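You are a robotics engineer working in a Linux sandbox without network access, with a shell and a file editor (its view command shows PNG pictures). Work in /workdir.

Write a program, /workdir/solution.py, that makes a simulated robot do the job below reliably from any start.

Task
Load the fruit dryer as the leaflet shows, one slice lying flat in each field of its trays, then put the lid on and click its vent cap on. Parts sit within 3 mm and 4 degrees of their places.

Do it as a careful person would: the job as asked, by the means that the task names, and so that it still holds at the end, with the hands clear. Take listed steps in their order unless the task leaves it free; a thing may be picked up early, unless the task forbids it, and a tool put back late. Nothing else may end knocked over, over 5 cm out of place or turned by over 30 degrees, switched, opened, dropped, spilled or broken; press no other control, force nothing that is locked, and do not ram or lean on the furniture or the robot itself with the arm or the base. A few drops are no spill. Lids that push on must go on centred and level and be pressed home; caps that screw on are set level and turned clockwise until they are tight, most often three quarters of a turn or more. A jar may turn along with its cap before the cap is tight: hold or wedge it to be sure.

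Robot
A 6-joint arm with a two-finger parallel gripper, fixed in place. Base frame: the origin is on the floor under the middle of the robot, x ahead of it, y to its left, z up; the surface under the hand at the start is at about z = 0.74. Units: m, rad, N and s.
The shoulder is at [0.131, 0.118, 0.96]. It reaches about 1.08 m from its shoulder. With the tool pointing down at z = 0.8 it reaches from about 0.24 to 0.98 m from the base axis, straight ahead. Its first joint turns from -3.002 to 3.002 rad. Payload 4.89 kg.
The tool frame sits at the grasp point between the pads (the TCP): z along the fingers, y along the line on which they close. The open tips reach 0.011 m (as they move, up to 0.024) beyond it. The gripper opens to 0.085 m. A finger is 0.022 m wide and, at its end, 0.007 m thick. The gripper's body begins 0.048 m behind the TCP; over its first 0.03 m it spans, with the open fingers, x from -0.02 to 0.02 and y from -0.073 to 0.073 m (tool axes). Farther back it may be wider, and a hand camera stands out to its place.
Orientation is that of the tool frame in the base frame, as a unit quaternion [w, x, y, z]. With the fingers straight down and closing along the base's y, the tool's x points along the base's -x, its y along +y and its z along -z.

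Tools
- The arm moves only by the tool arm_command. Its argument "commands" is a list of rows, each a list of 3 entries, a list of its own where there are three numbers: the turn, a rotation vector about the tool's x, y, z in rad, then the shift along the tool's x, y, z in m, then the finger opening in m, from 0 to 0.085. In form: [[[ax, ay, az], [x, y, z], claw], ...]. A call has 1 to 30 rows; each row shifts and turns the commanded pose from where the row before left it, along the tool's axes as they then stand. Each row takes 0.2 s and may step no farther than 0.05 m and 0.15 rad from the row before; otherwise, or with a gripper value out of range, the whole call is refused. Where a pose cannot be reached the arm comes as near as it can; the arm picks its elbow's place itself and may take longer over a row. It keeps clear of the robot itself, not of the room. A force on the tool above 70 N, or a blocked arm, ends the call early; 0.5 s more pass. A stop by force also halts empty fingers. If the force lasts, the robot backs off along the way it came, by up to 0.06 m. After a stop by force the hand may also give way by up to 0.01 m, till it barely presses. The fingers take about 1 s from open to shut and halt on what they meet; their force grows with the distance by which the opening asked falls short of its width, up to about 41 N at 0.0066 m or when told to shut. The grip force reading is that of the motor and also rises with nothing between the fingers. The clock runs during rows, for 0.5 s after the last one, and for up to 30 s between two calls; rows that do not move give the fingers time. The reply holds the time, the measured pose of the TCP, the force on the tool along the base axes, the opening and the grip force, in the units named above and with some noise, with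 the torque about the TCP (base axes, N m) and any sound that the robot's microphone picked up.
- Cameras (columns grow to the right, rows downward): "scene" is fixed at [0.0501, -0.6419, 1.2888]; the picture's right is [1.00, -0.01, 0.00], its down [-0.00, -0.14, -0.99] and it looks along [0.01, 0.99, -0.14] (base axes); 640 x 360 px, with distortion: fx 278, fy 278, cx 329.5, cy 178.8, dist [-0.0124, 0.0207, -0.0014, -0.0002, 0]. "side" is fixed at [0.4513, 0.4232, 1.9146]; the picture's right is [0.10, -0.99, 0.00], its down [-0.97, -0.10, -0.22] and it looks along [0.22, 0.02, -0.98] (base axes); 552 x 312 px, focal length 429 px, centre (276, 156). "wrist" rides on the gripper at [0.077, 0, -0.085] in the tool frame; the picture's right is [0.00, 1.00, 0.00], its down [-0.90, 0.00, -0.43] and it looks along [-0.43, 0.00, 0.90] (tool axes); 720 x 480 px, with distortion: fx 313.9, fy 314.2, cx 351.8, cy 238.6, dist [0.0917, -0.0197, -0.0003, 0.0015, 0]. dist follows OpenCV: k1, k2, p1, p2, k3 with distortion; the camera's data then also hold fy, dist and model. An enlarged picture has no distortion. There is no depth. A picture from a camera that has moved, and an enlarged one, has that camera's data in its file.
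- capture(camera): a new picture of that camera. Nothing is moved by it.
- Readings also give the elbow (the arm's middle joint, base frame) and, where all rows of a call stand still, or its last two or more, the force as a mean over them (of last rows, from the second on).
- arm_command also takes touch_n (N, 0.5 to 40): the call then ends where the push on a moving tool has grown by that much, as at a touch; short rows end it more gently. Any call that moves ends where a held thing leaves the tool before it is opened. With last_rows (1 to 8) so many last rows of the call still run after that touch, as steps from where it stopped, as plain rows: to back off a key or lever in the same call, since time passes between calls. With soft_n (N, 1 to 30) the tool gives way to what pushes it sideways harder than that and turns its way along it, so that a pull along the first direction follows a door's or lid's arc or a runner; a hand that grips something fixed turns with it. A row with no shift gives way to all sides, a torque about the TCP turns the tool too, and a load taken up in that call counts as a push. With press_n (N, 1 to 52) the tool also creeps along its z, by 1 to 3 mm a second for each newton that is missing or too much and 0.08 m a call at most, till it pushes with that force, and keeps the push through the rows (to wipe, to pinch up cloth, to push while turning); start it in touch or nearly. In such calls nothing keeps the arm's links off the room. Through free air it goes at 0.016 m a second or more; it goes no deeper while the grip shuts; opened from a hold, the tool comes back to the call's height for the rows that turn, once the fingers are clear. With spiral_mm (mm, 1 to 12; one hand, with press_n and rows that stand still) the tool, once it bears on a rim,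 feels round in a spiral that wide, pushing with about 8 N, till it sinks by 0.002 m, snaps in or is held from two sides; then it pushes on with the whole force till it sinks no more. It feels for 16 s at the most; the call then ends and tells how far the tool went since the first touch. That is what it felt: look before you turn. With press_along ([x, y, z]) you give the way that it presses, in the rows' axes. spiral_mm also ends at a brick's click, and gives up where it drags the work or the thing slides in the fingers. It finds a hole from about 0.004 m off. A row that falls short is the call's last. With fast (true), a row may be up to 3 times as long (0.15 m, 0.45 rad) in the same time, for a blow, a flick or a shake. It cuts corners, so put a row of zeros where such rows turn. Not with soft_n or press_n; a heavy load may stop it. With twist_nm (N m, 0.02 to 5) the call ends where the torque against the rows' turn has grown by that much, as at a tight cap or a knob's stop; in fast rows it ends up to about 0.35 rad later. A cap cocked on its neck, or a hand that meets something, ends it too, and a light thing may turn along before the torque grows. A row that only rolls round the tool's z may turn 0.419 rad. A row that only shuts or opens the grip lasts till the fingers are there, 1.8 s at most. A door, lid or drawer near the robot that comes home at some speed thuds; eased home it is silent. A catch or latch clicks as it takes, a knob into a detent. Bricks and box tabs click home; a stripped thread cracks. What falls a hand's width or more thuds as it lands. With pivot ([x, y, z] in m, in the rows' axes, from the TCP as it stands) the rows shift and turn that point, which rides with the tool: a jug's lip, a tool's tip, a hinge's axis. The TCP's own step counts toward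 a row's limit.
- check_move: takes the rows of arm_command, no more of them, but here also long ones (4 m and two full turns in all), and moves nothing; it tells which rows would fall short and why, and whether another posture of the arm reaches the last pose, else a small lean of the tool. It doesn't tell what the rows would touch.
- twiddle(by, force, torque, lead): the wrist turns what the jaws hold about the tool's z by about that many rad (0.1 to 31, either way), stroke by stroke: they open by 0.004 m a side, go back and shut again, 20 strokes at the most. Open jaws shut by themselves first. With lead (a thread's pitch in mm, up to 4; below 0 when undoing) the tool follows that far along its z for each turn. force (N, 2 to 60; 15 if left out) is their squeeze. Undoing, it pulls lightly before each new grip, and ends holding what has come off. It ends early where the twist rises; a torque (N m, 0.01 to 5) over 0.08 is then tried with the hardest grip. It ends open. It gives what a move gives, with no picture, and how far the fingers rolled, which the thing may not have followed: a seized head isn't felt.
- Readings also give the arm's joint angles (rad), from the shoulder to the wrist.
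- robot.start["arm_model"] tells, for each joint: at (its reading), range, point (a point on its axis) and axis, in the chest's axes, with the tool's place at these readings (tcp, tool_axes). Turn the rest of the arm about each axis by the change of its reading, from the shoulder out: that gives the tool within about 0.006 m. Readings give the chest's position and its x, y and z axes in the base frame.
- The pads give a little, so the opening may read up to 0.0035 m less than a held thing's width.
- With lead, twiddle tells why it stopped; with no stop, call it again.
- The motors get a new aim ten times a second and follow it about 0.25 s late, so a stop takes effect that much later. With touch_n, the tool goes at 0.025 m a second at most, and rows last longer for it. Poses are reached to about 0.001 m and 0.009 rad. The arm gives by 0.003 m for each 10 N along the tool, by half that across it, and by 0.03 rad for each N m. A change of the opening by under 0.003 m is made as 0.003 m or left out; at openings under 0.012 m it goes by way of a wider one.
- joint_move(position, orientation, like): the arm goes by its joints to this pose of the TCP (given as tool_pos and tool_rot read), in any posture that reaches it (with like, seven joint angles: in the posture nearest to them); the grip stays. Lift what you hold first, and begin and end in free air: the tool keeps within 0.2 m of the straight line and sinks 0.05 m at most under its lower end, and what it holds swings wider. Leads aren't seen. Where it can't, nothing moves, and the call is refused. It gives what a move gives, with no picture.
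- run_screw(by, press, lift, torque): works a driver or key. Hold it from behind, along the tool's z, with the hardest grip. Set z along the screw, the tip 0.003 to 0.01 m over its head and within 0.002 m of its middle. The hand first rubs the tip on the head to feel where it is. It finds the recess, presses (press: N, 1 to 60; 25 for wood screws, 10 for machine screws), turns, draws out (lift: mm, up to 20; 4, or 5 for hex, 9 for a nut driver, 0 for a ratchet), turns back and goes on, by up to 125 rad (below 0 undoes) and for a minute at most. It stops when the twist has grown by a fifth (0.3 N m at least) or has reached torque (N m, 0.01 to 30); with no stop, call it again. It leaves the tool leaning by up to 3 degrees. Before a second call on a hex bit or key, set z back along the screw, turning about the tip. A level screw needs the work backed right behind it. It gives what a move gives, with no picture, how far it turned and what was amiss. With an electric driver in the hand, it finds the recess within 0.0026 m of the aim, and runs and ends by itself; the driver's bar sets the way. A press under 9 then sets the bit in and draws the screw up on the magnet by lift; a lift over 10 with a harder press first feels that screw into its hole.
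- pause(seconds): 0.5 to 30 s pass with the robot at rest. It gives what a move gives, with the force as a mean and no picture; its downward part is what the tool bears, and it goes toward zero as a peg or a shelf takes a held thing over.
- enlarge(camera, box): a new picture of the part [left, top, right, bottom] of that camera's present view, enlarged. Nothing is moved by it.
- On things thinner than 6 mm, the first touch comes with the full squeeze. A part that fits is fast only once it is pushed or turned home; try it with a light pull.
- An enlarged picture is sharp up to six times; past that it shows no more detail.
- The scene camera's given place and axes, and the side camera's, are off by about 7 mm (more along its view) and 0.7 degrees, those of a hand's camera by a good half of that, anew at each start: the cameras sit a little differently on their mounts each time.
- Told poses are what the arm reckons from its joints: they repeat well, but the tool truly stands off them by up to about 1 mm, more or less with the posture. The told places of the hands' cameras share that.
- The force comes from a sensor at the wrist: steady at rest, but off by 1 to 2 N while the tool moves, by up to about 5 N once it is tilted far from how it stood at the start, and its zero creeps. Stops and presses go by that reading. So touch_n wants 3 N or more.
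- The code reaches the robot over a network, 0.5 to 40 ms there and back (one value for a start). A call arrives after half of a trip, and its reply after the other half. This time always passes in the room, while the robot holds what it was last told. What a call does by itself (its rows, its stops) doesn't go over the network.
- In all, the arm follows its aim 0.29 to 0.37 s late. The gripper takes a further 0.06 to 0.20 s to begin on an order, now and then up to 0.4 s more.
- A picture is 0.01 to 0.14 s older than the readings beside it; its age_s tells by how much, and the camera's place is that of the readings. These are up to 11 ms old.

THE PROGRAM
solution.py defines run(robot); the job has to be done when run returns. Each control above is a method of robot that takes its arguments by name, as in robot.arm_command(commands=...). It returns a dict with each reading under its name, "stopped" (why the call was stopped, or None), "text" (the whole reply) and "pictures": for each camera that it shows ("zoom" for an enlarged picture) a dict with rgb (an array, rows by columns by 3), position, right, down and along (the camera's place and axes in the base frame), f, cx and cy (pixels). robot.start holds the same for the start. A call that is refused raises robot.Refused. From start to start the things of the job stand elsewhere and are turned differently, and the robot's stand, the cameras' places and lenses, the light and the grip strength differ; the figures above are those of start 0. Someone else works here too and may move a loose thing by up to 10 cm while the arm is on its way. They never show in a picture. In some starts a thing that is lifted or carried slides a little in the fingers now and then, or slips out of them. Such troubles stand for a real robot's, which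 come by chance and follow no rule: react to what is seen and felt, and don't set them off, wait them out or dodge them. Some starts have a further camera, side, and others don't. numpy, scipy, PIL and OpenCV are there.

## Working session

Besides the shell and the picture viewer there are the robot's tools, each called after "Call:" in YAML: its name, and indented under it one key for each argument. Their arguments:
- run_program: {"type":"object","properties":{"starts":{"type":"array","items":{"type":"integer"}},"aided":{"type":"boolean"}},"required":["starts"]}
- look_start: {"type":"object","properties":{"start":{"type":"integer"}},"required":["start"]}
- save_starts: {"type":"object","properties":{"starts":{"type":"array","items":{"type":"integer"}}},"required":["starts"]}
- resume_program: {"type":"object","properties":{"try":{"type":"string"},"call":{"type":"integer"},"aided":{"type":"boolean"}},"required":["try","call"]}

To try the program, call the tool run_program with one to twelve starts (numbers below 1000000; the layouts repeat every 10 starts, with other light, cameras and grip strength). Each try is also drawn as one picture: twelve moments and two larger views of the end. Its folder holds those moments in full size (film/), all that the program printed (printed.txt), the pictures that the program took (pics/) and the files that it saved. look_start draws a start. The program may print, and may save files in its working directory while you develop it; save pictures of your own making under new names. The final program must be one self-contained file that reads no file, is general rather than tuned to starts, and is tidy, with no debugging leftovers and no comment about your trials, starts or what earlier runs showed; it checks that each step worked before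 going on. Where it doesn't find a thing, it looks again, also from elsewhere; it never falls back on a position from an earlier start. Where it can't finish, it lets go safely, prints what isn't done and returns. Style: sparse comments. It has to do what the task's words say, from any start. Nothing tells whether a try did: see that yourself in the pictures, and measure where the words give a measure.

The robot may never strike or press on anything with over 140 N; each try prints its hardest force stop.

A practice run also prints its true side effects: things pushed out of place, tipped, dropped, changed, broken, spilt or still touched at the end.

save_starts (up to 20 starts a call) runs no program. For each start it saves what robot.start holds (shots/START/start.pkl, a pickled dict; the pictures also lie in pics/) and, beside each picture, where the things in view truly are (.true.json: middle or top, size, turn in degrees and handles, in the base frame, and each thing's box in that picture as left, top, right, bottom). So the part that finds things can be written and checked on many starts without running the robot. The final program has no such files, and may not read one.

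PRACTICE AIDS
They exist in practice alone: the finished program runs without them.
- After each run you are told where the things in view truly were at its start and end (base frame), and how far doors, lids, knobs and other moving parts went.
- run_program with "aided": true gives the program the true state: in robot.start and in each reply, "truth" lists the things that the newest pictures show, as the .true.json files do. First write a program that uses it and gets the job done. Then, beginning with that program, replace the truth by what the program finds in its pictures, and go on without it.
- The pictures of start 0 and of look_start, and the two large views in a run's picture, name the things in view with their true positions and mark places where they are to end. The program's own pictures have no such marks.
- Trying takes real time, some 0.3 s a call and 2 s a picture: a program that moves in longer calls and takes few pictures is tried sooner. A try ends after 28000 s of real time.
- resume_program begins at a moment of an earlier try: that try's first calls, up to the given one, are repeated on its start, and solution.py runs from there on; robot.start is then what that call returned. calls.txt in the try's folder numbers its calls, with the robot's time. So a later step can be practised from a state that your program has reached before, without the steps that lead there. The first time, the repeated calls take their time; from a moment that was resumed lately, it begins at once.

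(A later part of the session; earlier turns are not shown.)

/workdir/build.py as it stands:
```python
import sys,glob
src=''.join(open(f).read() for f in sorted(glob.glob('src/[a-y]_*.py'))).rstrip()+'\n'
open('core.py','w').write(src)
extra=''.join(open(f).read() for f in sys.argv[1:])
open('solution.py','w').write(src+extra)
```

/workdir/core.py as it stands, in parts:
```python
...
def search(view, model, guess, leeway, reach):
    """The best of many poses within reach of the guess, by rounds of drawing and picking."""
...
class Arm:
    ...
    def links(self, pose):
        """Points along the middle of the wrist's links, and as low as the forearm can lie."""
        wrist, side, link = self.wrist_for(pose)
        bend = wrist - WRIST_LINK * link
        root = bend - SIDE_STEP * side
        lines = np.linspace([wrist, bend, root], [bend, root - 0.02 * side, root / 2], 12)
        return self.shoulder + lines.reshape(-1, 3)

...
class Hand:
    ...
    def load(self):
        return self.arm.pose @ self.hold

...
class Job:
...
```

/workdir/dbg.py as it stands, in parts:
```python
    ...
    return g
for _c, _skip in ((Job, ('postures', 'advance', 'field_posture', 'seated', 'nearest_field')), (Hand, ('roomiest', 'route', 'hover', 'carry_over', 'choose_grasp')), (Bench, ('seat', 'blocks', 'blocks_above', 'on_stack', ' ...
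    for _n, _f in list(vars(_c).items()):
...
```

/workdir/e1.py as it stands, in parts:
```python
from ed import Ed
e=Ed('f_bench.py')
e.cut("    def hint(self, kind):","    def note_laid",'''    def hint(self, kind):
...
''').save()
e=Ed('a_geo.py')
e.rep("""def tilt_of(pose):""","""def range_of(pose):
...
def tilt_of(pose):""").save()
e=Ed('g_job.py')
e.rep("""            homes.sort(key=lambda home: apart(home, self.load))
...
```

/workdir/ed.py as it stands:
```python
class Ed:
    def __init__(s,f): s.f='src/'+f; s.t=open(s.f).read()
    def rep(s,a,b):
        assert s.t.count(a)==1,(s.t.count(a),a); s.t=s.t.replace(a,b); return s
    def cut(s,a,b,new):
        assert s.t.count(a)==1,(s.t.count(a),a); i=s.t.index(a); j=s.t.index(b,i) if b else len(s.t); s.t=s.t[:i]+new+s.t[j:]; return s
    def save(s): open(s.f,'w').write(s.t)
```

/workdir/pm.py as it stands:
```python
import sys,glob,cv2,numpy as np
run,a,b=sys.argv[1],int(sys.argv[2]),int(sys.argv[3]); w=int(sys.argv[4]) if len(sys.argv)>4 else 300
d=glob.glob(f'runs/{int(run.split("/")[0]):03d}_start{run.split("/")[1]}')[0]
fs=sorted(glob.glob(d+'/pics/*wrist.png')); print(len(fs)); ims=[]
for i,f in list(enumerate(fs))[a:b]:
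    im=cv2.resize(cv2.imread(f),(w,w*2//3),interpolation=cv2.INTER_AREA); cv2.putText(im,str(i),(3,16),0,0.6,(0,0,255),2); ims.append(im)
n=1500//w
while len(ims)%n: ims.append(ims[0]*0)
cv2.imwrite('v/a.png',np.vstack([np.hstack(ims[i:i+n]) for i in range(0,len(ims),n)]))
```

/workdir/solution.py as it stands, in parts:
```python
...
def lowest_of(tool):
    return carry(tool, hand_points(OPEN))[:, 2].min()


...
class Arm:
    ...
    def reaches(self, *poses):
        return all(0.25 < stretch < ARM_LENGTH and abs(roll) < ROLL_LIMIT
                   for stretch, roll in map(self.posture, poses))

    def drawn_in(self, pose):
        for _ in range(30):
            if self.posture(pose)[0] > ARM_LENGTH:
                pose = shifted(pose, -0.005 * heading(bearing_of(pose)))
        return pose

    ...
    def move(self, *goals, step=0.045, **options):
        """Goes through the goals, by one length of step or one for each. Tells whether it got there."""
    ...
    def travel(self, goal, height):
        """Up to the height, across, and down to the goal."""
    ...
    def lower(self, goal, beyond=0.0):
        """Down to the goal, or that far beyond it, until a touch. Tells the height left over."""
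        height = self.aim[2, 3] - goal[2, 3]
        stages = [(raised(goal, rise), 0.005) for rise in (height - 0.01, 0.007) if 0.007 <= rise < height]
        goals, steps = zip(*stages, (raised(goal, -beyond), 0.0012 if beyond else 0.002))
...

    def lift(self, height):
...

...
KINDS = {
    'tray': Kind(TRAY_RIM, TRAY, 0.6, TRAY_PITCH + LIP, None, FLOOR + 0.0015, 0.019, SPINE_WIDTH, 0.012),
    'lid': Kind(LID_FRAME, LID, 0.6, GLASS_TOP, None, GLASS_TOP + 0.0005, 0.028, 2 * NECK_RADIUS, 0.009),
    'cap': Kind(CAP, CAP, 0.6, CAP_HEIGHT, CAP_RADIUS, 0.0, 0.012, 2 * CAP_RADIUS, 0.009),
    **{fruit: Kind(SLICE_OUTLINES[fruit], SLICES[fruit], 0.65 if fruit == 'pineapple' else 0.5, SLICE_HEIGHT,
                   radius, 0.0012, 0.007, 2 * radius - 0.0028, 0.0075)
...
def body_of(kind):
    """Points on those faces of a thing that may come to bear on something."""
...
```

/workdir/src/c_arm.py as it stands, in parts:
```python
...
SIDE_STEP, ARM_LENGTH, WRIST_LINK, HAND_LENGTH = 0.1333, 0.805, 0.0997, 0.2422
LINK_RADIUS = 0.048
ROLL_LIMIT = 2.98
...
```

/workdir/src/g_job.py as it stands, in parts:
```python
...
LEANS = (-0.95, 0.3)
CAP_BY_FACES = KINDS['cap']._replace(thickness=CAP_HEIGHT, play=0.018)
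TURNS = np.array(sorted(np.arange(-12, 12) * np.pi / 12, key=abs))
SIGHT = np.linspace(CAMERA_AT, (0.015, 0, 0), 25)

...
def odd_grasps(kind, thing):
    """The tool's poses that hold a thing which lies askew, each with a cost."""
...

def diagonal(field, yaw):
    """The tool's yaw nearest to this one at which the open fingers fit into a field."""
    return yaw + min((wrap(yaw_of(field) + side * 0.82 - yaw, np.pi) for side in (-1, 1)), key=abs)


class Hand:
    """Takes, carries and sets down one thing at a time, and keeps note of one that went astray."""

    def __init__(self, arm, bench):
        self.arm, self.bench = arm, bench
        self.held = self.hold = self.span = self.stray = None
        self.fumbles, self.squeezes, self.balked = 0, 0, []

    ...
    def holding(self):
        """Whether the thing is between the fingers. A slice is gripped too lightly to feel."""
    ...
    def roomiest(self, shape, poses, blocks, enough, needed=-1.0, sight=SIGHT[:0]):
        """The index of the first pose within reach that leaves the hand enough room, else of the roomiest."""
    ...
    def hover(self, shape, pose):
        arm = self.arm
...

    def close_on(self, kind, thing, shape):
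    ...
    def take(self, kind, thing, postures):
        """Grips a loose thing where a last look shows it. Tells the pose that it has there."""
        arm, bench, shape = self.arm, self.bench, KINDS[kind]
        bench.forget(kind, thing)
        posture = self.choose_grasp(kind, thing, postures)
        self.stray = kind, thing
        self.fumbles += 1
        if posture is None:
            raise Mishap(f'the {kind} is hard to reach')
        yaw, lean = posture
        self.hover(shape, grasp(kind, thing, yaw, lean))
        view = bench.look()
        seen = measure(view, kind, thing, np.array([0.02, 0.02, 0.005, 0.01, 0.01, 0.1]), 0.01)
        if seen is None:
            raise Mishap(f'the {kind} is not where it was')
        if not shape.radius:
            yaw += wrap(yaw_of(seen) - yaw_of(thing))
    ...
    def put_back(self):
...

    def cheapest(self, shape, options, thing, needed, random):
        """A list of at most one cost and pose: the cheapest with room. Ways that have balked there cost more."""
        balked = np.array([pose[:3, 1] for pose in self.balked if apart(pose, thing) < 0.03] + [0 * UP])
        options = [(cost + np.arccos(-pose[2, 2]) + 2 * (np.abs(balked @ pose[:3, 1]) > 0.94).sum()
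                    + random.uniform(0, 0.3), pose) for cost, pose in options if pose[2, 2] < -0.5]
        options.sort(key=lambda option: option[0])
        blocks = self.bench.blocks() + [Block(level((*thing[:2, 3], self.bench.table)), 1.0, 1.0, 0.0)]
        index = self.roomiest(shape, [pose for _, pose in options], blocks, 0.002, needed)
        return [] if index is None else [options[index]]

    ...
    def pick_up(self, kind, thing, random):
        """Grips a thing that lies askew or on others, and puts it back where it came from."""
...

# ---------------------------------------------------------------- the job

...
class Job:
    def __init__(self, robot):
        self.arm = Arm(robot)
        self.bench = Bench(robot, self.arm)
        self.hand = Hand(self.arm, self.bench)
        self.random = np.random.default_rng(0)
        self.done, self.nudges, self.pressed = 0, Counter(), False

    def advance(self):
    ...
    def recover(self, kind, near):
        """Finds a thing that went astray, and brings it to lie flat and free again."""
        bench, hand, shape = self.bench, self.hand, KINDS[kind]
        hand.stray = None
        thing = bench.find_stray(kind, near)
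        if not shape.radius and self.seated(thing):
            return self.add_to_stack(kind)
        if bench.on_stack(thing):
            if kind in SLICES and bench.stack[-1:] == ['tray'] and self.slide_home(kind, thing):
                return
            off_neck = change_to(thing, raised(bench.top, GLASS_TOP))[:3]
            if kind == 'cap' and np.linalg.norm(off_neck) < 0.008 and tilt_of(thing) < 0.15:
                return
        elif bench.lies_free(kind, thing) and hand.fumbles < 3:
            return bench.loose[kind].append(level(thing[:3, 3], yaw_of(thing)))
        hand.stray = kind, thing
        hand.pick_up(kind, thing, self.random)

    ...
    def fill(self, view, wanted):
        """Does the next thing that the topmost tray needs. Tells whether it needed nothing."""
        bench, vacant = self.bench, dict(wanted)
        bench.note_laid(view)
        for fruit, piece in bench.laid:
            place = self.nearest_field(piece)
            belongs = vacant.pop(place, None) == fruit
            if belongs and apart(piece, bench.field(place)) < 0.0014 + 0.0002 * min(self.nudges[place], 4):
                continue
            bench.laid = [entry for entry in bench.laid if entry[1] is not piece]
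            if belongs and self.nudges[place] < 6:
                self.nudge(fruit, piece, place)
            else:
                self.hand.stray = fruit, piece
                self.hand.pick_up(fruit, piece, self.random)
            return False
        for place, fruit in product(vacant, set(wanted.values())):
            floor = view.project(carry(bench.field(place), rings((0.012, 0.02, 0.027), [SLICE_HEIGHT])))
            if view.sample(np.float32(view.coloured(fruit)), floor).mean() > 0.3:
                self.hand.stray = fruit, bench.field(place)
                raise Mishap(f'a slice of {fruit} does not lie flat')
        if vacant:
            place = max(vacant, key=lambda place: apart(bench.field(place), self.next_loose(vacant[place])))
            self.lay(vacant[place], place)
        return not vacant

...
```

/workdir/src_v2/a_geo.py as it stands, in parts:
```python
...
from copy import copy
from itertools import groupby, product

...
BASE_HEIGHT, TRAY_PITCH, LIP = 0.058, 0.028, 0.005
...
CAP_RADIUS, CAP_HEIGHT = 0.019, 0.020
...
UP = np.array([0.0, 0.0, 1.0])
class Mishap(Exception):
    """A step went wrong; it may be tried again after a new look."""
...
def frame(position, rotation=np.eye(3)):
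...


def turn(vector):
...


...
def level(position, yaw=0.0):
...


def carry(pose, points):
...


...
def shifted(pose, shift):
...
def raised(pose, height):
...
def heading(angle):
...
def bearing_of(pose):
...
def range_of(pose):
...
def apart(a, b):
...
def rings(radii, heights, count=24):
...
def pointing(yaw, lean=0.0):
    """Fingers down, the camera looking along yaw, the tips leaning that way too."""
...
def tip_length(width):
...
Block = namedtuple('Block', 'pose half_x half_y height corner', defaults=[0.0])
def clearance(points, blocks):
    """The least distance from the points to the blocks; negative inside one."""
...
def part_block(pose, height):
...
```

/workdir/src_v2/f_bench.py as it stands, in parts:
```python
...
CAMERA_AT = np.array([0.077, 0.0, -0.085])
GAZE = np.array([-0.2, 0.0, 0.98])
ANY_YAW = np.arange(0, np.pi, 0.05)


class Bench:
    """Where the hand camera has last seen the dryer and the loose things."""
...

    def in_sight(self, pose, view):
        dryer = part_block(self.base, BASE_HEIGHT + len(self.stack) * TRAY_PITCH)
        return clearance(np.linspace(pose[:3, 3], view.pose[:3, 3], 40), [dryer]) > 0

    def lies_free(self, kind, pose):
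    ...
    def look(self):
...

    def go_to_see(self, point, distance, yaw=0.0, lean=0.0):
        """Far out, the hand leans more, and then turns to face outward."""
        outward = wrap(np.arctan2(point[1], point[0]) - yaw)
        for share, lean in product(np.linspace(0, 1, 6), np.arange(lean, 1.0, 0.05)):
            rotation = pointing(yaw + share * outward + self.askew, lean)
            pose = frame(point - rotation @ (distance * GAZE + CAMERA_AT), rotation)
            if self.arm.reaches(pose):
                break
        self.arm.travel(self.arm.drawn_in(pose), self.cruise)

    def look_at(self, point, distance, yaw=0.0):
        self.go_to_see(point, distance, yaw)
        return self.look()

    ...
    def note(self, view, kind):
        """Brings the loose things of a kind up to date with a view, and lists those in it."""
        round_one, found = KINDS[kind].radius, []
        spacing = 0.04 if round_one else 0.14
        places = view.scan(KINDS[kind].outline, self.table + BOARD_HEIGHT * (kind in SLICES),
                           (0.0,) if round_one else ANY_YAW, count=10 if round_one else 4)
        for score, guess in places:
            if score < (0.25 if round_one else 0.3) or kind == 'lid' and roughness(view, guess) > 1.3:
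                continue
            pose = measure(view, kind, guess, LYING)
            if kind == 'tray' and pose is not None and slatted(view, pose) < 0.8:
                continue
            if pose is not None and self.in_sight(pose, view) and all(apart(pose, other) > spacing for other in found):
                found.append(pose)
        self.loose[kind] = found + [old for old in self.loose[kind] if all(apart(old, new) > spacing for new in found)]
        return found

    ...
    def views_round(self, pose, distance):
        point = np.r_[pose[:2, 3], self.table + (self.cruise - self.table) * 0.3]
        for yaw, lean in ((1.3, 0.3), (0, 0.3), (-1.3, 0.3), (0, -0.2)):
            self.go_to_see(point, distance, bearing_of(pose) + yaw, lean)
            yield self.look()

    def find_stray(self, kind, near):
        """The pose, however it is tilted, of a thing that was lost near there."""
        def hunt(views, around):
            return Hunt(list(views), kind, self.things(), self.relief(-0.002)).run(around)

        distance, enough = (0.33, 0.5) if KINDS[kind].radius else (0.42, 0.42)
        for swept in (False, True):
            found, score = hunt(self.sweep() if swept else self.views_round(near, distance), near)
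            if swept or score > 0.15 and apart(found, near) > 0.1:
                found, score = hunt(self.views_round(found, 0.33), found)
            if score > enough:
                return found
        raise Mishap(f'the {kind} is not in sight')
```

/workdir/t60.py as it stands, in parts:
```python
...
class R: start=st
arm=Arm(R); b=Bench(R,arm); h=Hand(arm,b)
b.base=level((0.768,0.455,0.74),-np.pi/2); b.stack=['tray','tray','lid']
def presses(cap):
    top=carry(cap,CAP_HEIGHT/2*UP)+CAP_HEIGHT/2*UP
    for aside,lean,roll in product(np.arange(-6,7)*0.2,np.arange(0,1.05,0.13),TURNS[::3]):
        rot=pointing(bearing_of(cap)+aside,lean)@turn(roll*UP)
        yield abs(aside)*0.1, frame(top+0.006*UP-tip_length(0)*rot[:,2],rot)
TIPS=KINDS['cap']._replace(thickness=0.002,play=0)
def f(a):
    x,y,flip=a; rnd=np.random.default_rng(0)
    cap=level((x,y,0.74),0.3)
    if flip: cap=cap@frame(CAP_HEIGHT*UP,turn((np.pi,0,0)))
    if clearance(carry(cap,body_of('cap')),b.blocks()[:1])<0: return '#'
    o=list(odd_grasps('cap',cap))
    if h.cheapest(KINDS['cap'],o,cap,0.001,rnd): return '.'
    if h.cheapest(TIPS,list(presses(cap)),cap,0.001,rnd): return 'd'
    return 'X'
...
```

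```bash
cd /workdir && grep -n "in_sight\|go_to_see\|pick_up" src/*.py dbg.py x_drop.py | cut -c1-150 && python - <<'E'
from ed import Ed
Ed('f_bench.py').rep('''    def in_sight(self, pose, view):
        dryer = part_block(self.base, BASE_HEIGHT + len(self.stack) * TRAY_PITCH)
        return clearance(np.linspace(pose[:3, 3], view.pose[:3, 3], 40), [dryer]) > 0
''','''    def in_sight(self, point, eye):
        dryer = part_block(self.base, BASE_HEIGHT + len(self.stack) * TRAY_PITCH)
        return clearance(np.linspace(point, eye, 40), [dryer]) > 0
''').rep('''    def go_to_see(self, point, distance, yaw=0.0, lean=0.0):
        """Far out, the hand leans more, and then turns to face outward."""
''','''    def viewpoint(self, point, distance, yaw, lean):
        """The tool's pose for a look. Far out, the hand leans more, and then turns to face outward."""
''').rep('''        self.arm.travel(self.arm.drawn_in(pose), self.cruise)

    def look_at(self, point, distance, yaw=0.0):
        self.go_to_see(point, distance, yaw)
''','''        return self.arm.drawn_in(pose)

    def go_to_see(self, point, distance, yaw, lean=0.0):
        self.arm.travel(self.viewpoint(point, distance, yaw, lean), self.cruise)

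    def look_at(self, point, distance, yaw):
        self.go_to_see(point, distance, yaw)
''').rep('''            if pose is not None and self.in_sight(pose, view) and all(apart(pose, other) > spacing for other in found):
''','''            if (pose is not None and self.in_sight(pose[:3, 3], view.pose[:3, 3])
                    and all(apart(pose, other) > spacing for other in found)):
''').rep('''        point = np.r_[pose[:2, 3], self.table + (self.cruise - self.table) * 0.3]
        for yaw, lean in ((1.3, 0.3), (0, 0.3), (-1.3, 0.3), (0, -0.2)):
            self.go_to_see(point, distance, bearing_of(pose) + yaw, lean)
            yield self.look()
''','''        """Four views of a place, from those sides where the dryer hides least of it."""
        point = np.r_[pose[:2, 3], self.table + (self.cruise - self.table) * 0.3]
        rim = carry(level(point * (1, 1, 0)), rings([0.015], [self.table + 0.01], 6))
        tools = [self.viewpoint(point, distance, bearing_of(pose) + yaw, lean) for yaw, lean in SIDES]
        tools.sort(key=lambda tool: -sum(self.in_sight(spot, carry(tool, CAMERA_AT)) for spot in rim))
        for tool in tools[:4]:
            self.arm.travel(tool, self.cruise)
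            yield self.look()
''').rep('''ANY_YAW = np.arange(0, np.pi, 0.05)
''','''ANY_YAW = np.arange(0, np.pi, 0.05)
SIDES = [(1.3, 0.3), (0, 0.3), (-1.3, 0.3), (0, -0.2),
         *((side * yaw, lean) for yaw, lean in ((0.8, 0.2), (1.0, 0.7), (1.7, 0.1)) for side in (-1, 1))]
''').rep('''            if swept or score > 0.15 and apart(found, near) > 0.1:''','''            if swept or score > 0.15 and (score <= enough or apart(found, near) > 0.1):''').save()
Ed('g_job.py').rep('''def diagonal(field, yaw):''','''def presses(cap):
    """The same for the finger tips' lowest edge on top of a cap that lies flat."""
    top, outward = carry(cap, CAP_HEIGHT / 2 * UP) + CAP_HEIGHT / 2 * UP, bearing_of(cap)
    corners = np.array(list(product((-0.011, 0.011), (-0.0125, 0.0125), [tip_length(TIPS.thickness)])))
    for aside, lean, roll, nearer in product(np.arange(-8, 9) * 0.15, np.arange(9) * 0.13, TURNS[::3], (0, 0.009)):
        rotation = pointing(outward + aside, lean) @ turn(roll * UP)
        tips = corners @ rotation.T
        edge = tips[tips[:, 2] < tips[:, 2].min() + 0.002].mean(0)
        yield 200 * nearer, frame(top - nearer * heading(outward) - edge, rotation)


def diagonal(field, yaw):''').rep('''CAP_BY_FACES = KINDS['cap']._replace(thickness=CAP_HEIGHT, play=0.018)
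''','''CAP_BY_FACES = KINDS['cap']._replace(thickness=CAP_HEIGHT, play=0.018)
TIPS = KINDS['cap']._replace(thickness=0.012, play=0.0)
''').rep('''        self.fumbles += 1
        if posture is None:
''','''        self.fumbles += 3 if posture is None else 1
        if posture is None:
''').rep('''        hand.pick_up(kind, thing, self.random)''','''        hand.retrieve(kind, thing)''').rep('''self.hand.pick_up(fruit, piece, self.random)''','''self.hand.retrieve(fruit, piece)''').rep('''    def __init__(self, arm, bench):
        self.arm, self.bench = arm, bench
''','''    def __init__(self, arm, bench, random):
        self.arm, self.bench, self.random = arm, bench, random
''').rep('''        self.hand = Hand(self.arm, self.bench)
        self.random = np.random.default_rng(0)
''','''        self.random = np.random.default_rng(0)
        self.hand = Hand(self.arm, self.bench, self.random)
''').save()
s=open('src/g_job.py').read()
a=s.index('    def cheapest(self'); b=s.index('# ---------------------------------------------------------------- the job')
s=s[:a]+'''    def cheapest(self, ways, thing, needed):
        """The best pose with room enough, and the shape that the jaws meet there. What has balked costs more."""
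        balked = np.array([pose[:3, 1] for pose in self.balked if apart(pose, thing) < 0.03] + [0 * UP])
        blocks = self.bench.blocks() + [Block(level((*thing[:2, 3], self.bench.table)), 1.0, 1.0, 0.0)]
        choices = []
        for shape, grasps in ways:
            options = [(cost + np.arccos(-pose[2, 2]) + 2 * (np.abs(balked @ pose[:3, 1]) > 0.94).sum()
                        + self.random.uniform(0, 0.3), pose) for cost, pose in grasps(thing) if pose[2, 2] < -0.5]
            options.sort(key=lambda option: option[0])
            index = self.roomiest(shape, [pose for _, pose in options], blocks, 0.002, needed)
            if index is not None:
                choices.append((*options[index], shape))
        return min(choices, key=lambda choice: choice[0])[1:] if choices else None

    def retrieve(self, kind, thing):
        """Frees a thing that lies badly. Where room is scarce, a cap is dragged out or the jaws open less."""
        self.fumbles, ways = 0, [(KINDS[kind], partial(odd_grasps, kind))]
        if kind == 'cap' and abs(thing[2, 2]) < 0.3:
            ways.append((CAP_BY_FACES, face_grasps))
        choice = self.cheapest(ways, thing, 0.001)
        if not choice and kind == 'cap' and abs(thing[2, 2]) > 0.95 and self.random.random() < 0.8:
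            choice = self.cheapest([(TIPS, presses)], thing, 0.001)
        if not choice:
            choice = self.cheapest([(shape._replace(play=shape.play / 2), each) for shape, each in ways], thing, -1.0)
        if not choice:
            raise Mishap(f'the {kind} is out of reach')
        pose, shape = choice
        self.balked.append(pose)
        self.hover(shape, pose)
        if self.arm.lower(pose, 0.008 if shape is TIPS else 0.0) > 0.005:
            raise Mishap(f'the fingers met something above the {kind}')
        if shape is TIPS:
            return self.drag(thing)
        self.close_on(kind, thing, shape)
        if not self.holding():
            self.held = None
            raise Mishap(f'the fingers missed the {kind}')
        self.balked.pop()
        self.put_back()

    def drag(self, cap):
        """Drags the cap under the finger tips toward the robot and away from what it lies against."""
        def gain(shift):
            goal = shifted(cap, shift)
            return min(clearance(carry(goal, body_of('cap')), self.bench.blocks()), 0.06) - range_of(goal)

        arm, shift = self.arm, max(rings([0.05], [0]), key=gain)
        pressed = raised(arm.aim, -0.001)
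        arm.move(pressed, shifted(pressed, shift), step=0.003, touch_n=15)
        arm.lift(0.04)
        self.stray = 'cap', shifted(cap, shift)


'''+s[b:]
open('src/g_job.py','w').write(s)
Ed('a_geo.py').rep('''from itertools''','''from functools import partial
from itertools''').save()
E
python build.py; cp keep_clean.py solution.py
sed -i "s/h=Hand(arm,b)/h=Hand(arm,b,np.random.default_rng(0))/; s/if h.cheapest(KINDS\['cap'\],o,cap,0.001,rnd)/if h.cheapest([(KINDS['cap'],partial(odd_grasps,'cap'))],cap,0.001)/; s/if h.cheapest(TIPS,list(presses(cap)),cap,0.001,rnd)/if h.cheapest([(core.TIPS,core.presses)],cap,0.001)/; s/    o=list(odd.*//; s/Pool(4)/Pool(2)/" t60.py; OMP_NUM_THREADS=1 python t60.py
python - <<'E'
from t60 import *
for xy in ((0.741,0.596),(0.8,0.6),(0.78,0.315),(0.66,0.5),(0.7,0.62)):
    pose=level((*xy,0.74)); point=np.r_[xy,0.8]; rim=carry(level(point*(1,1,0)),rings([0.015],[0.75],6))
    print(xy)
    for yaw,lean in SIDES:
        t=b.viewpoint(point,0.33,bearing_of(pose)+yaw,lean); e=carry(t,CAMERA_AT)
        print('  ',yaw,lean,e.round(2),sum(b.in_sight(s,e) for s in rim),end=';')
    print()
E
```

```text
src/f_bench.py:53:    def in_sight(self, pose, view):
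src/f_bench.py:71:    def go_to_see(self, point, distance, yaw=0.0, lean=0.0):
src/f_bench.py:82:        self.go_to_see(point, distance, yaw)
src/f_bench.py:115:            self.go_to_see(self.seat(0)[:3, 3] + aside * heading(facing + np.pi / 2), distance, facing + yaw, lean)
src/f_bench.py:190:            if pose is not None and self.in_sight(pose, view) and all(apart(pose, other) > spacing for other in found):
src/f_bench.py:228:            self.go_to_see(point, distance, bearing_of(pose) + yaw, lean)
src/g_job.py:322:    def pick_up(self, kind, thing, random):
src/g_job.py:385:        hand.pick_up(kind, thing, self.random)
src/g_job.py:554:                self.hand.pick_up(fruit, piece, self.random)
dbg.py:29:for _c, _skip in ((Job, ('postures', 'advance', 'field_posture', 'seated', 'nearest_field')), (Hand, ('roomiest', 'route', 'hover', 'carry_o
      66 69 71 74 76 79 81 84 86 89 91 94 96
0.280  .  .  .  .  .  .  .  .  .  d  X  X  X
0.315  .  .  .  .  .  .  .  .  d  d  X  X  X
0.400  .  #  #  #  #  #  #  #  #  X  X  X  X
0.500  .  #  #  #  #  #  #  #  #  X  X  X  X
0.550  .  #  #  #  #  #  #  #  #  X  X  X  X
0.594  .  .  d  d  d  X  X  X  X  X  X  X  X
0.605  .  .  .  .  d  d  X  X  X  X  X  X  X
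0.620  .  .  .  .  .  .  d  X  X  X  X  X  X
0.650  .  .  .  .  .  .  .  .  X  X  X  X  X
0.700  .  .  .  .  .  .  .  X  X  X  X  X  X
0.750  .  .  .  .  .  .  X  X  X  X  X  X  X
0.780  .  .  .  .  .  X  X  X  X  X  X  X  X
0.810  .  .  .  .  d  X  X  X  X  X  X  X  X
0.840  .  .  .  d  X  X  X  X  X  X  X  X  X
0.870  .  d  X  X  X  X  X  X  X  X  X  X  X
0.900  d  X  X  X  X  X  X  X  X  X  X  X  X
95.24166655540466
(0.741, 0.596)
   1.3 0.3 [0.83 0.4  1.05] 0;   0 0.3 [0.62 0.5  1.09] 0;   -1.3 0.3 [0.52 0.75 0.99] 6;   0 -0.2 [0.65 0.52 1.11] 2;   -0.8 0.2 [0.61 0.61 1.1 ] 6;   0.8 0.2 [0.73 0.47 1.1 ] 0;   -1.0 0.7 [0.5  0.68 1.  ] 6;   1.0 0.7 [0.77 0.34 1.  ] 0;   -1.7 0.1 [0.61 0.64 1.1 ] 6;   1.7 0.1 [0.76 0.45 1.1 ] 0;
(0.8, 0.6)
   1.3 0.3 [0.82 0.4  1.06] 0;   0 0.3 [0.67 0.5  1.09] 0;   -1.3 0.3 [0.6  0.68 1.05] 6;   0 -0.2 [0.68 0.51 1.1 ] 2;   -0.8 0.2 [0.63 0.63 1.08] 6;   0.8 0.2 [0.78 0.43 1.08] 0;   -1.0 0.7 [0.56 0.69 1.  ] 6;   1.0 0.7 [0.82 0.34 1.  ] 0;   -1.7 0.1 [0.6  0.68 1.05] 6;   1.7 0.1 [0.82 0.4  1.06] 0;
(0.78, 0.315)
   1.3 0.3 [0.8  0.16 1.09] 6;   0 0.3 [0.63 0.26 1.09] 6;   -1.3 0.3 [0.68 0.44 1.09] 0;   0 -0.2 [0.75 0.3  1.13] 6;   -0.8 0.2 [0.66 0.37 1.1 ] 4;   0.8 0.2 [0.73 0.2  1.1 ] 6;   -1.0 0.7 [0.57 0.46 1.  ] 0;   1.0 0.7 [0.73 0.06 1.  ] 6;   -1.7 0.1 [0.76 0.41 1.12] 0;   1.7 0.1 [0.83 0.23 1.12] 6;
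(0.66, 0.5)
   1.3 0.3 [0.72 0.35 1.09] 3;   0 0.3 [0.53 0.4  1.09] 6;   -1.3 0.3 [0.53 0.6  1.09] 6;   0 -0.2 [0.63 0.48 1.13] 6;   -0.8 0.2 [0.53 0.52 1.1 ] 6;   0.8 0.2 [0.64 0.37 1.1 ] 6;   -1.0 0.7 [0.42 0.59 1.  ] 6;   1.0 0.7 [0.68 0.24 1.  ] 6;   -1.7 0.1 [0.61 0.59 1.12] 6;   1.7 0.1 [0.73 0.43 1.12] 3;
(0.7, 0.62)
   1.3 0.3 [0.78 0.46 1.08] 0;   0 0.3 [0.58 0.51 1.09] 6;   -1.3 0.3 [0.52 0.74 1.05] 6;   0 -0.2 [0.61 0.54 1.11] 6;   -0.8 0.2 [0.57 0.63 1.1 ] 6;   0.8 0.2 [0.69 0.49 1.1 ] 4;   -1.0 0.7 [0.45 0.69 1.  ] 6;   1.0 0.7 [0.74 0.36 1.  ] 0;   -1.7 0.1 [0.58 0.66 1.1 ] 6;   1.7 0.1 [0.8  0.45 1.06] 0;
```

```bash
cd /workdir && cat > mkres.py <<'E'
import sys,pickle,re,numpy as np
from core import *
d,n=sys.argv[1],int(sys.argv[2])
h=pickle.load(open(f'runs/{d}/h{n:03d}.pkl','rb')); mount,bal=pickle.load(open(f'runs/{d}/m{n:03d}.pkl','rb'))
table,blocks,_=h['blocks']
S=dict(mount=mount,balance=bal,table=table,base=blocks[0][0],board=[b for b in blocks if abs(b[1]-0.045)<1e-6],
       homes={**{k:[] for k in KINDS},'tray':[level((0.566,0.715,table))]})
open('x_res.py','w').write(f'''
_S=_pk.loads({pickle.dumps(S)!r}); _NEAR=np.array({h['near'].tolist()})
_jinit=Job.__init__
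def _ji(self,robot):
    _jinit(self,robot); b=self.bench
    for k,v in _S.items(): setattr(b,k,v)
    b.board=[Block(*x) for x in b.board]; b.stack=['tray','tray','lid']; self.done=6
    self.hand.stray='cap',_NEAR
Job.__init__=_ji
''')
print(re.search(rf'#(\d+) PIC {n}\n',open(f'runs/{d}/log.txt').read())[1])
E
sed -i "s/(Hand, ('roomiest', /(Hand, ('roomiest', 'cheapest', /; s/(Bench, ('seat', /(Bench, ('seat', 'in_sight', 'viewpoint', /" dbg.py
python mkres.py 045_start2 50; python build.py dbg.py x_res.py; grep -n "PIC 50$" -B3 runs/045_start2/log.txt | cut -c1-150
```

```text
136
811-> recover  cap [0.7298 0.5600 0.9064 y-37.9 t0.1]
812-  > find_stray  cap [0.7298 0.5600 0.9064 y-37.9 t0.1]
813-    #135 t257.1 n24 [0.7393, 0.5012, 1.032] F [-0.4, 0.3, -0.4] w 0.0853 0.1
814:    #136 PIC 50
```

Call:
resume_program:
  try: "045_start2"
  call: 136

```text
start 2: the program ran to its end; ended at 390 s after 61 calls; force stops 0; side effects: none; picture: runs/046_start2/film.png
truly, at the start (base frame, m): fruit dryer base middle [0.765, 0.456, 0.771], turned -89.0 degrees; drying tray middle [0.565, 0.708, 0.756], turned -95.0 degrees; pineapple ring middle [0.797, 0.253, 0.757], turned -87.0 degrees; pineapple ring middle [0.718, 0.164, 0.757], turned -20.0 degrees; pineapple ring middle [0.556, 0.07, 0.757], turned 47.0 degrees; pineapple ring middle [0.807, 0.085, 0.757], turned 114.0 degrees; pineapple ring middle [0.629, 0.243, 0.757], turned -179.0 degrees; pineapple ring middle [0.551, 0.154, 0.757], turned -112.0 degrees; drying tray middle [0.782, 0.718, 0.756], turned -87.0 degrees; orange slice middle [0.723, 0.08, 0.757], turned -87.0 degrees; orange slice middle [0.546, 0.238, 0.757], turned -20.0 degrees; orange slice middle [0.802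, 0.169, 0.757], turned 47.0 degrees; kiwi slice middle [0.713, 0.248, 0.757], turned 114.0 degrees; kiwi slice middle [0.639, 0.075, 0.757], turned -179.0 degrees; kiwi slice middle [0.634, 0.159, 0.757], turned -112.0 degrees; dryer lid middle [0.568, 0.44, 0.758], turned -90.0 degrees
truly, at the end (base frame, m): fruit dryer base middle [0.765, 0.456, 0.771], turned -89.0 degrees; drying tray middle [0.77, 0.456, 0.814], turned -89.0 degrees; pineapple ring middle [0.797, 0.253, 0.757], turned -87.0 degrees; pineapple ring middle [0.718, 0.164, 0.757], turned -20.0 degrees; pineapple ring middle [0.556, 0.07, 0.757], turned 47.0 degrees; pineapple ring middle [0.807, 0.085, 0.757], turned 114.0 degrees; pineapple ring middle [0.629, 0.243, 0.757], turned -179.0 degrees; pineapple ring middle [0.551, 0.154, 0.757], turned -112.0 degrees; drying tray middle [0.77, 0.456, 0.842], turned -88.0 degrees; orange slice middle [0.723, 0.08, 0.757], turned -87.0 degrees; orange slice middle [0.546, 0.238, 0.757], turned -20.0 degrees; orange slice middle [0.802, 0.169, 0.757], turned 47.0 degrees; kiwi slice middle [0.713, 0.248, 0.757], turned 114.0 degrees; kiwi slice middle [0.639, 0.075, 0.757], turned -179.0 degrees; kiwi slice middle [0.634, 0.159, 0.757], turned -112.0 degrees; dryer lid middle [0.77, 0.456, 0.872], turned -88.0 degrees
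Looking again: the fingers met something above the cap
The dryer is loaded and closed; its cap clicked.
calls {'pic': 22, 'call': 61} real 184 cpu 36
```

```bash
cd /workdir && grep -v "fit V\|PIC\|lies_free" runs/046_start2/log.txt | cut -c1-190 | head -56; python pm.py 46/2 0 15
```

```text
> recover  cap [0.7298 0.5600 0.9064 y-37.9 t0.1]
  > find_stray  cap [0.7298 0.5600 0.9064 y-37.9 t0.1]
    #1 t258.4 n3 [0.7525, 0.5045, 1.032] F [-0.2, -0.1, -0.1] w 0.0853 0.0
    #3 t261.4 n11 [0.6831, 0.5233, 1.0322] F [0.0, -0.2, 0.6] w 0.0853 0.1
    #5 t264.4 n11 [0.6821, 0.596, 1.0321] F [-0.6, -0.7, 1.6] w 0.0853 0.0
    #7 t267.2 n11 [0.7196, 0.5524, 1.0393] F [-0.3, -0.1, 0.5] w 0.0853 0.0
    HUNT cap [1, 2, 3, 4] [0.7441 0.5931 0.7422 y-40.0 t25.8] 0.3176127861770634 marks [[0.08, 0.05, 0.65, 0.28], [-0.09, -0.5, 1.02, -0.38]] truth  cpu 7
    #9 t277.2 n12 [0.6193, 0.6838, 0.9829] F [0.3, 0.4, 3.2] w 0.0853 0.0
    #11 t279.4 n7 [0.7089, 0.5983, 1.0367] F [-0.2, -0.4, 1.1] w 0.0853 0.1
    #13 t281.1 n5 [0.6062, 0.64, 0.9908] F [0.1, 0.5, 3.2] w 0.0853 0.2
    #15 t282.6 n4 [0.6882, 0.6133, 1.0317] F [-0.7, -0.5, 1.1] w 0.0853 0.1
    HUNT cap [5, 6, 7, 8] [0.7457 0.5937 0.7372 y-109.0 t20.7] 1.6267243188639096 marks [[0.65, 0.67, 0.65, 0.65], [0.9, 0.98, 0.87, 1.02]] truth  cpu 7
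  < find_stray = [0.7457 0.5937 0.7372 y-109.0 t20.7]
  > retrieve  cap [0.7457 0.5937 0.7372 y-109.0 t20.7]
    #17 t295.8 n9 [0.731, 0.5971, 0.9085] F [0.5, -0.2, 3.4] w 0.0473 0.1
      #18 t297.7 n30 [0.7348, 0.5997, 0.8912] F [0.4, 0.9, 3.4] w 0.0473 0.0 stopped in row 7: the force on the tool changed by as much as was asked; the commanded pose now lies on the ro
    < lower  [0.7351 0.5999 0.7649 y112.0 t138.6] 0.0000 = 0.1263
  ! retrieve Mishap('the fingers met something above the cap')
! recover Mishap('the fingers met something above the cap')
> let_go 
  #19 t298.7 n1 [0.7347, 0.5997, 0.8914] F [0.6, 0.4, 3.7] w 0.0525 0.1
  #20 t300.0 n3 [0.7268, 0.5934, 0.9423] F [0.5, 0.4, 2.6] w 0.0525 0.0
  #21 t301.4 n1 [0.7268, 0.5934, 0.9424] F [0.4, 0.4, 2.5] w 0.0853 0.0
> recover  cap [0.7457 0.5937 0.7372 y-109.0 t20.7]
  > find_stray  cap [0.7457 0.5937 0.7372 y-109.0 t20.7]
    #22 t303.9 n9 [0.6806, 0.6244, 1.0284] F [0.0, -0.1, 1.5] w 0.0853 0.1
    #24 t305.6 n5 [0.7093, 0.5914, 1.0369] F [-0.1, 0.0, 0.8] w 0.0853 0.1
    #26 t307.3 n5 [0.6014, 0.6144, 0.9901] F [0.2, 0.3, 2.8] w 0.0853 0.1
    #28 t309.0 n5 [0.6737, 0.634, 1.0245] F [0.1, 0.0, 2.1] w 0.0853 0.1
    HUNT cap [9, 10, 11, 12] [0.7399 0.5958 0.7396 y-114.6 t3.5] 1.6466258220416399 marks [[0.69, 0.67, 0.69, 0.69], [0.94, 0.91, 0.63, 0.94]] truth  cpu 7
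  < find_stray = [0.7399 0.5958 0.7396 y-114.6 t3.5]
  > retrieve  cap [0.7399 0.5958 0.7396 y-114.6 t3.5]
    #30 t322.1 n18 [0.7382, 0.6052, 0.8512] F [0.1, 0.3, 3.6] w 0.0125 0.0
      #31 t327.4 n26 [0.7378, 0.6056, 0.787] F [0.7, -0.3, 4.7] w 0.012 0.1 stopped in row 24: the force on the tool changed by as much as was asked; the commanded pose now lies on the r
    < lower  [0.7380 0.6056 0.7867 y-130.7 t135.3] 0.0080 = 0.0003
    > drag  [0.7399 0.5958 0.7396 y-114.6 t3.5]
      #32 t331.6 n18 [0.6949, 0.631, 0.7864] F [1.3, -0.6, 5.2] w 0.012 0.0
      #33 t333.3 n5 [0.6955, 0.6307, 0.8264] F [0.3, 0.6, 3.0] w 0.0125 0.0
> recover  cap [0.6966 0.6208 0.7396 y-114.6 t3.5]
  > find_stray  cap [0.6966 0.6208 0.7396 y-114.6 t3.5]
    #34 t336.4 n12 [0.6608, 0.5731, 1.0315] F [-0.1, -0.4, 0.6] w 0.0125 0.1
    #36 t339.3 n11 [0.641, 0.6427, 1.0321] F [0.3, -0.3, 1.6] w 0.0125 0.0
    #38 t342.1 n11 [0.6817, 0.6008, 1.0384] F [-0.3, 0.1, 0.7] w 0.0125 0.1
    #40 t344.2 n7 [0.661, 0.6165, 1.0371] F [0.1, -0.3, 1.3] w 0.0125 0.0
    HUNT cap [13, 14, 15, 16] [0.7048 0.6133 0.7402 y75.2 t4.7] 1.6723590368312544 marks [[0.7, 0.71, 0.67, 0.72], [0.85, 0.9, 0.89, 0.92]] truth  cpu 6
  < find_stray = [0.7048 0.6133 0.7402 y75.2 t4.7]
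> view_stack 
  #42 t352.8 n6 [0.7847, 0.4588, 1.0387] F [-0.4, 0.1, 0.8] w 0.0853 0.0
  > follow_stack  V17
  < follow_stack = True
< view_stack = V17
> close_vent  V17
  > put_cap 
    > next_loose  cap
    < next_loose = [0.7048 0.6133 0.7402 y75.2 t0.0]
    > take  cap [0.7048 0.6133 0.7402 y75.2 t0.0] ((0.7161 0.0000) (0.4543 0.0000) (0.9779 0.0000))
23
```

View /workdir/v/a.png

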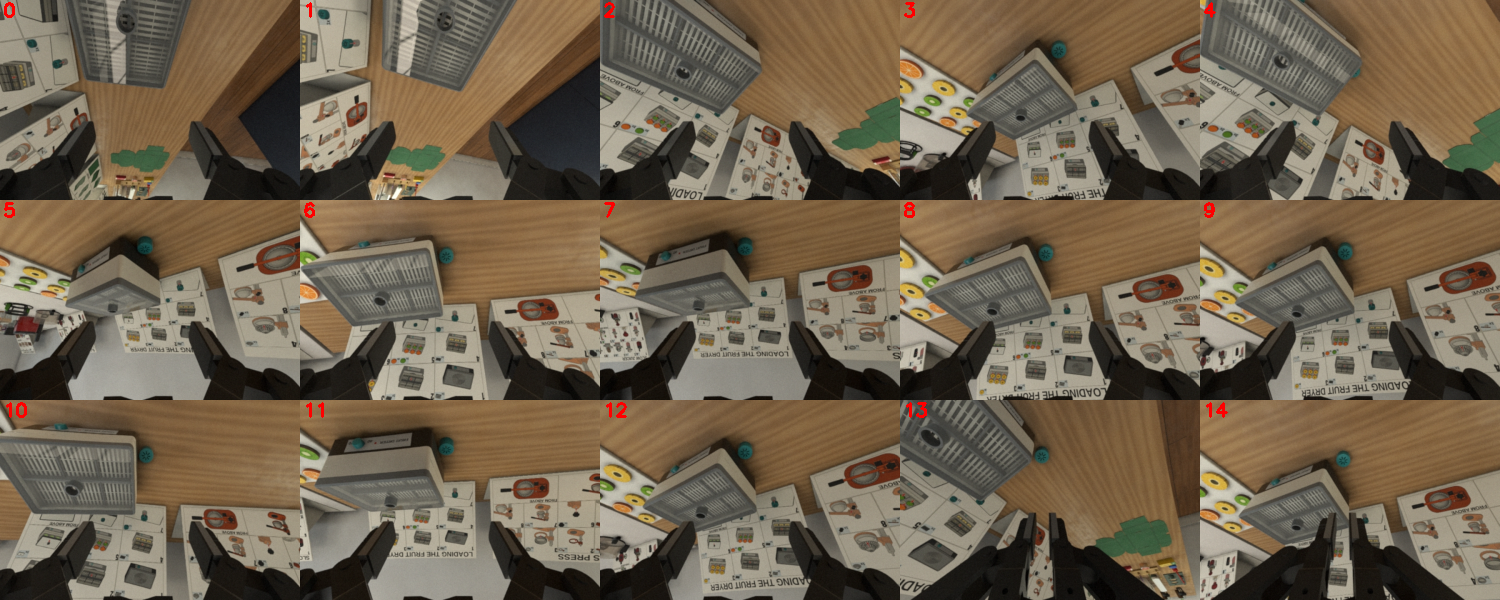

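```bash
cd /workdir && python - <<'E'
from ed import Ed
Ed('g_job.py').rep("abs(thing[2, 2]) > 0.95 and","abs(thing[2, 2]) > 0.85 and").rep('''            choice = self.cheapest([(shape._replace(play=shape.play / 2), each) for shape, each in ways], thing, -1.0)
''','''            narrow = [(shape._replace(play=shape.play / 2), grasps) for shape, grasps in ways]
            choice = self.cheapest(narrow, thing, -0.008)
''').save()
E
python build.py; cp keep_clean.py solution.py; python - <<'E'
from t60 import *
b.base=level((0.768,0.455,0.74),-np.pi/2)
cap=level((0.774,0.783,0.74),0.3)@frame(CAP_HEIGHT*UP,turn((np.pi,0,0)))
for AL in (0.805,0.81,0.813):
  core.ARM_LENGTH=AL
  for name,g in (('pinch',list(odd_grasps('cap',cap))),('press',list(core.presses(cap)))):
    best=[]
    for c,p in g:
        if p[2,2]<-0.5 and arm.reaches(p,raised(p,0.06)):
            L=arm.links(p); best.append((round(min(clearance(L,b.blocks()),L[:,2].min()-0.74),4),round(lowest_of(p)-0.74,3),round(np.degrees(np.arccos(-p[2,2])))))
    print(AL,name,len(best),sorted(best)[::-1][:4])
E
```

```text
0.805 pinch 69 [(np.float64(0.0405), np.float64(-0.018), 57), (np.float64(0.0391), np.float64(-0.019), 57), (np.float64(0.0378), np.float64(-0.013), 57), (np.float64(0.0374), np.float64(-0.02), 57)]
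0.805 press 214 [(np.float64(0.0488), np.float64(0.019), 60), (np.float64(0.0478), np.float64(-0.007), 60), (np.float64(0.0471), np.float64(-0.016), 60), (np.float64(0.0465), np.float64(-0.008), 60)]
0.81 pinch 92 [(np.float64(0.0405), np.float64(-0.018), 57), (np.float64(0.0391), np.float64(-0.019), 57), (np.float64(0.0378), np.float64(-0.013), 57), (np.float64(0.0374), np.float64(-0.02), 57)]
0.81 press 274 [(np.float64(0.0571), np.float64(-0.016), 60), (np.float64(0.0565), np.float64(-0.008), 60), (np.float64(0.0549), np.float64(-0.0), 60), (np.float64(0.0545), np.float64(0.004), 60)]
0.813 pinch 99 [(np.float64(0.0405), np.float64(-0.018), 57), (np.float64(0.0391), np.float64(-0.019), 57), (np.float64(0.0378), np.float64(-0.013), 57), (np.float64(0.0374), np.float64(-0.02), 57)]
0.813 press 302 [(np.float64(0.0571), np.float64(-0.016), 60), (np.float64(0.0569), np.float64(-0.007), 60), (np.float64(0.0565), np.float64(-0.008), 60), (np.float64(0.0549), np.float64(-0.0), 60)]
```

```bash
cd /workdir && sed -i 's/^LINK_RADIUS = 0.048/LINK_RADIUS = 0.044/' src/c_arm.py && python build.py && python mkres.py 045_start9 46 && python build.py dbg.py x_res.py
```

```text
122
```

Call:
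resume_program:
  try: "045_start9"
  call: 122

```text
start 9: the program ran to its end; ended at 511 s after 110 calls; force stops 0; side effects: none; picture: runs/047_start9/film.png
truly, at the start (base frame, m): fruit dryer base middle [0.763, 0.455, 0.771], turned -90.0 degrees; drying tray middle [0.555, 0.718, 0.756], turned -92.0 degrees; pineapple ring middle [0.777, 0.241, 0.757], turned -93.0 degrees; pineapple ring middle [0.689, 0.161, 0.757], turned -26.0 degrees; pineapple ring middle [0.517, 0.086, 0.757], turned 41.0 degrees; pineapple ring middle [0.768, 0.073, 0.757], turned 108.0 degrees; pineapple ring middle [0.609, 0.249, 0.757], turned 175.0 degrees; pineapple ring middle [0.521, 0.17, 0.757], turned -118.0 degrees; drying tray middle [0.767, 0.71, 0.756], turned -90.0 degrees; orange slice middle [0.684, 0.077, 0.757], turned -93.0 degrees; orange slice middle [0.525, 0.254, 0.757], turned -26.0 degrees; orange slice middle [0.773, 0.157, 0.757], turned 41.0 degrees; kiwi slice middle [0.693, 0.245, 0.757], turned 108.0 degrees; kiwi slice middle [0.6, 0.081, 0.757], turned 175.0 degrees; kiwi slice middle [0.605, 0.165, 0.757], turned -118.0 degrees; dryer lid middle [0.565, 0.439, 0.758], turned -97.0 degrees
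truly, at the end (base frame, m): fruit dryer base middle [0.763, 0.455, 0.771], turned -90.0 degrees; drying tray middle [0.768, 0.455, 0.814], turned -90.0 degrees; pineapple ring middle [0.777, 0.241, 0.757], turned -93.0 degrees; pineapple ring middle [0.689, 0.161, 0.757], turned -26.0 degrees; pineapple ring middle [0.517, 0.086, 0.757], turned 41.0 degrees; pineapple ring middle [0.768, 0.073, 0.757], turned 108.0 degrees; pineapple ring middle [0.609, 0.249, 0.757], turned 175.0 degrees; pineapple ring middle [0.521, 0.17, 0.757], turned -118.0 degrees; drying tray middle [0.768, 0.456, 0.842], turned -90.0 degrees; orange slice middle [0.684, 0.077, 0.757], turned -93.0 degrees; orange slice middle [0.525, 0.254, 0.757], turned -26.0 degrees; orange slice middle [0.773, 0.157, 0.757], turned 41.0 degrees; kiwi slice middle [0.693, 0.245, 0.757], turned 108.0 degrees; kiwi slice middle [0.6, 0.081, 0.757], turned 175.0 degrees; kiwi slice middle [0.605, 0.165, 0.757], turned -118.0 degrees; dryer lid middle [0.768, 0.455, 0.872], turned -90.0 degrees
Looking again: the fingers met something above the cap
The dryer is loaded and closed; its cap clicked.
calls {'pic': 34, 'call': 110} real 310 cpu 55
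```

```bash
cd /workdir && grep -v "fit V\|PIC\|lies_free\|n11 \|n7 " runs/047_start9/log.txt | sed 's/marks.*//' | cut -c1-170 | head -50
```

```text
> recover  cap [0.7741 0.7824 0.7622 y146.5 t179.3]
  > find_stray  cap [0.7741 0.7824 0.7622 y146.5 t179.3]
    #1 t234.7 n3 [0.7751, 0.6473, 0.9977] F [-0.5, 1.0, -0.3] w 0.0848 0.3
    HUNT cap [1, 2, 3, 4] [0.7741 0.7830 0.7619 y138.0 t179.6] 1.6689743317380485 
  < find_stray = [0.7741 0.7830 0.7619 y138.0 t179.6]
  > retrieve  cap [0.7741 0.7830 0.7619 y138.0 t179.6]
    #9 t255.2 n29 [0.7518, 0.7784, 0.8351] F [1.8, 1.0, -0.3] w 0.0122 0.0
      #10 t260.4 n23 [0.7518, 0.7783, 0.7804] F [1.9, 1.8, 1.3] w 0.0125 0.1 stopped in row 23: the force on the tool changed by as much as was asked; the commanded pose 
    < lower  [0.7518 0.7784 0.7857 y0.2 t120.4] 0.0080 = -0.0053
    > drag  [0.7741 0.7830 0.7619 y138.0 t179.6]
      #11 t264.7 n18 [0.7162, 0.7432, 0.7787] F [1.5, 1.3, -0.7] w 0.0122 0.0
      #12 t266.3 n5 [0.7159, 0.7426, 0.8178] F [1.5, 1.4, -0.5] w 0.0122 0.2
> recover  cap [0.7388 0.7476 0.7619 y138.0 t179.6]
  > find_stray  cap [0.7388 0.7476 0.7619 y138.0 t179.6]
    #13 t271.0 n20 [0.7758, 0.6078, 0.991] F [-1.0, 1.3, -0.1] w 0.0122 0.0
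    #15 t273.5 n9 [0.6874, 0.6968, 1.028] F [0.2, 0.3, -0.5] w 0.0122 0.1
    #17 t276.6 n12 [0.5637, 0.7921, 0.9575] F [2.1, 0.1, -0.3] w 0.0122 0.0
    #19 t279.7 n12 [0.688, 0.697, 1.029] F [0.1, 0.2, 0.1] w 0.0122 0.0
    HUNT cap [5, 6, 7, 8] [0.7852 0.7655 0.7619 y-11.9 t179.6] 1.606214384297564 
  < find_stray = [0.7852 0.7655 0.7619 y-11.9 t179.6]
  > retrieve  cap [0.7852 0.7655 0.7619 y-11.9 t179.6]
    #21 t292.1 n19 [0.768, 0.7522, 0.8379] F [1.6, 0.9, -0.5] w 0.0122 0.0
      #22 t296.9 n23 [0.7687, 0.7518, 0.786] F [1.8, 1.0, 1.0] w 0.0122 0.1 stopped in row 22: the force on the tool changed by as much as was asked; the commanded pose n
    < lower  [0.7685 0.7522 0.7878 y-55.2 t120.4] 0.0080 = -0.0018
    > drag  [0.7852 0.7655 0.7619 y-11.9 t179.6]
      #23 t301.2 n18 [0.7332, 0.7163, 0.7852] F [2.2, 1.3, -0.9] w 0.0122 0.0
      #24 t302.8 n5 [0.7331, 0.716, 0.8254] F [2.1, 1.1, -1.3] w 0.0122 0.0
> recover  cap [0.7499 0.7301 0.7619 y-11.9 t179.6]
  > find_stray  cap [0.7499 0.7301 0.7619 y-11.9 t179.6]
    #25 t306.9 n17 [0.7843, 0.5898, 0.9917] F [-0.6, 1.6, -0.2] w 0.0122 0.1
    #27 t309.4 n9 [0.6977, 0.6811, 1.0288] F [-0.2, 0.4, -0.7] w 0.0122 0.0
    #29 t312.1 n10 [0.5837, 0.7764, 0.9662] F [2.0, 0.0, -0.4] w 0.0122 0.0
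    #31 t314.8 n10 [0.6985, 0.6809, 1.0285] F [-0.3, 0.4, -0.4] w 0.0122 0.0
    HUNT cap [9, 10, 11, 12] [0.7808 0.7611 0.7617 y51.2 t179.6] 1.5939365787972728 
  < find_stray = [0.7808 0.7611 0.7617 y51.2 t179.6]
  > retrieve  cap [0.7808 0.7611 0.7617 y51.2 t179.6]
    #33 t326.8 n20 [0.767, 0.7568, 0.8337] F [1.6, 0.9, 0.0] w 0.0122 0.1
      #34 t331.7 n23 [0.7677, 0.7569, 0.7823] F [2.0, 0.9, 1.1] w 0.0122 0.1 stopped in row 22: the force on the tool changed by as much as was asked; the commanded pose 
    < lower  [0.7677 0.7567 0.7843 y108.5 t120.4] 0.0080 = -0.0020
    > drag  [0.7808 0.7611 0.7617 y51.2 t179.6]
      #35 t336.0 n18 [0.7324, 0.7216, 0.782] F [2.3, 1.5, 1.1] w 0.0122 0.1
      #36 t337.6 n5 [0.7321, 0.7214, 0.8216] F [1.7, 0.8, -0.5] w 0.0122 0.1
> recover  cap [0.7454 0.7258 0.7617 y51.2 t179.6]
  > find_stray  cap [0.7454 0.7258 0.7617 y51.2 t179.6]
    #37 t344.2 n30 [0.7674, 0.6222, 0.9923] F [0.1, 0.9, -0.3] w 0.0122 0.0
    #38 t346.5 n8 [0.7772, 0.5941, 0.9991] F [-0.7, 1.1, 0.5] w 0.0122 0.0
    #40 t349.8 n9 [0.6944, 0.6751, 1.0283] F [0.7, 0.0, 0.0] w 0.0122 0.1
    #42 t352.5 n10 [0.5872, 0.7681, 0.9753] F [1.6, -0.1, -0.4] w 0.0122 0.0
    #44 t355.2 n10 [0.6942, 0.6757, 1.0301] F [0.0, 0.6, -0.4] w 0.0122 0.1
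    HUNT cap [13, 14, 15, 16] [0.7734 0.7340 0.7619 y-63.7 t179.9] 1.5907549359847846 
```

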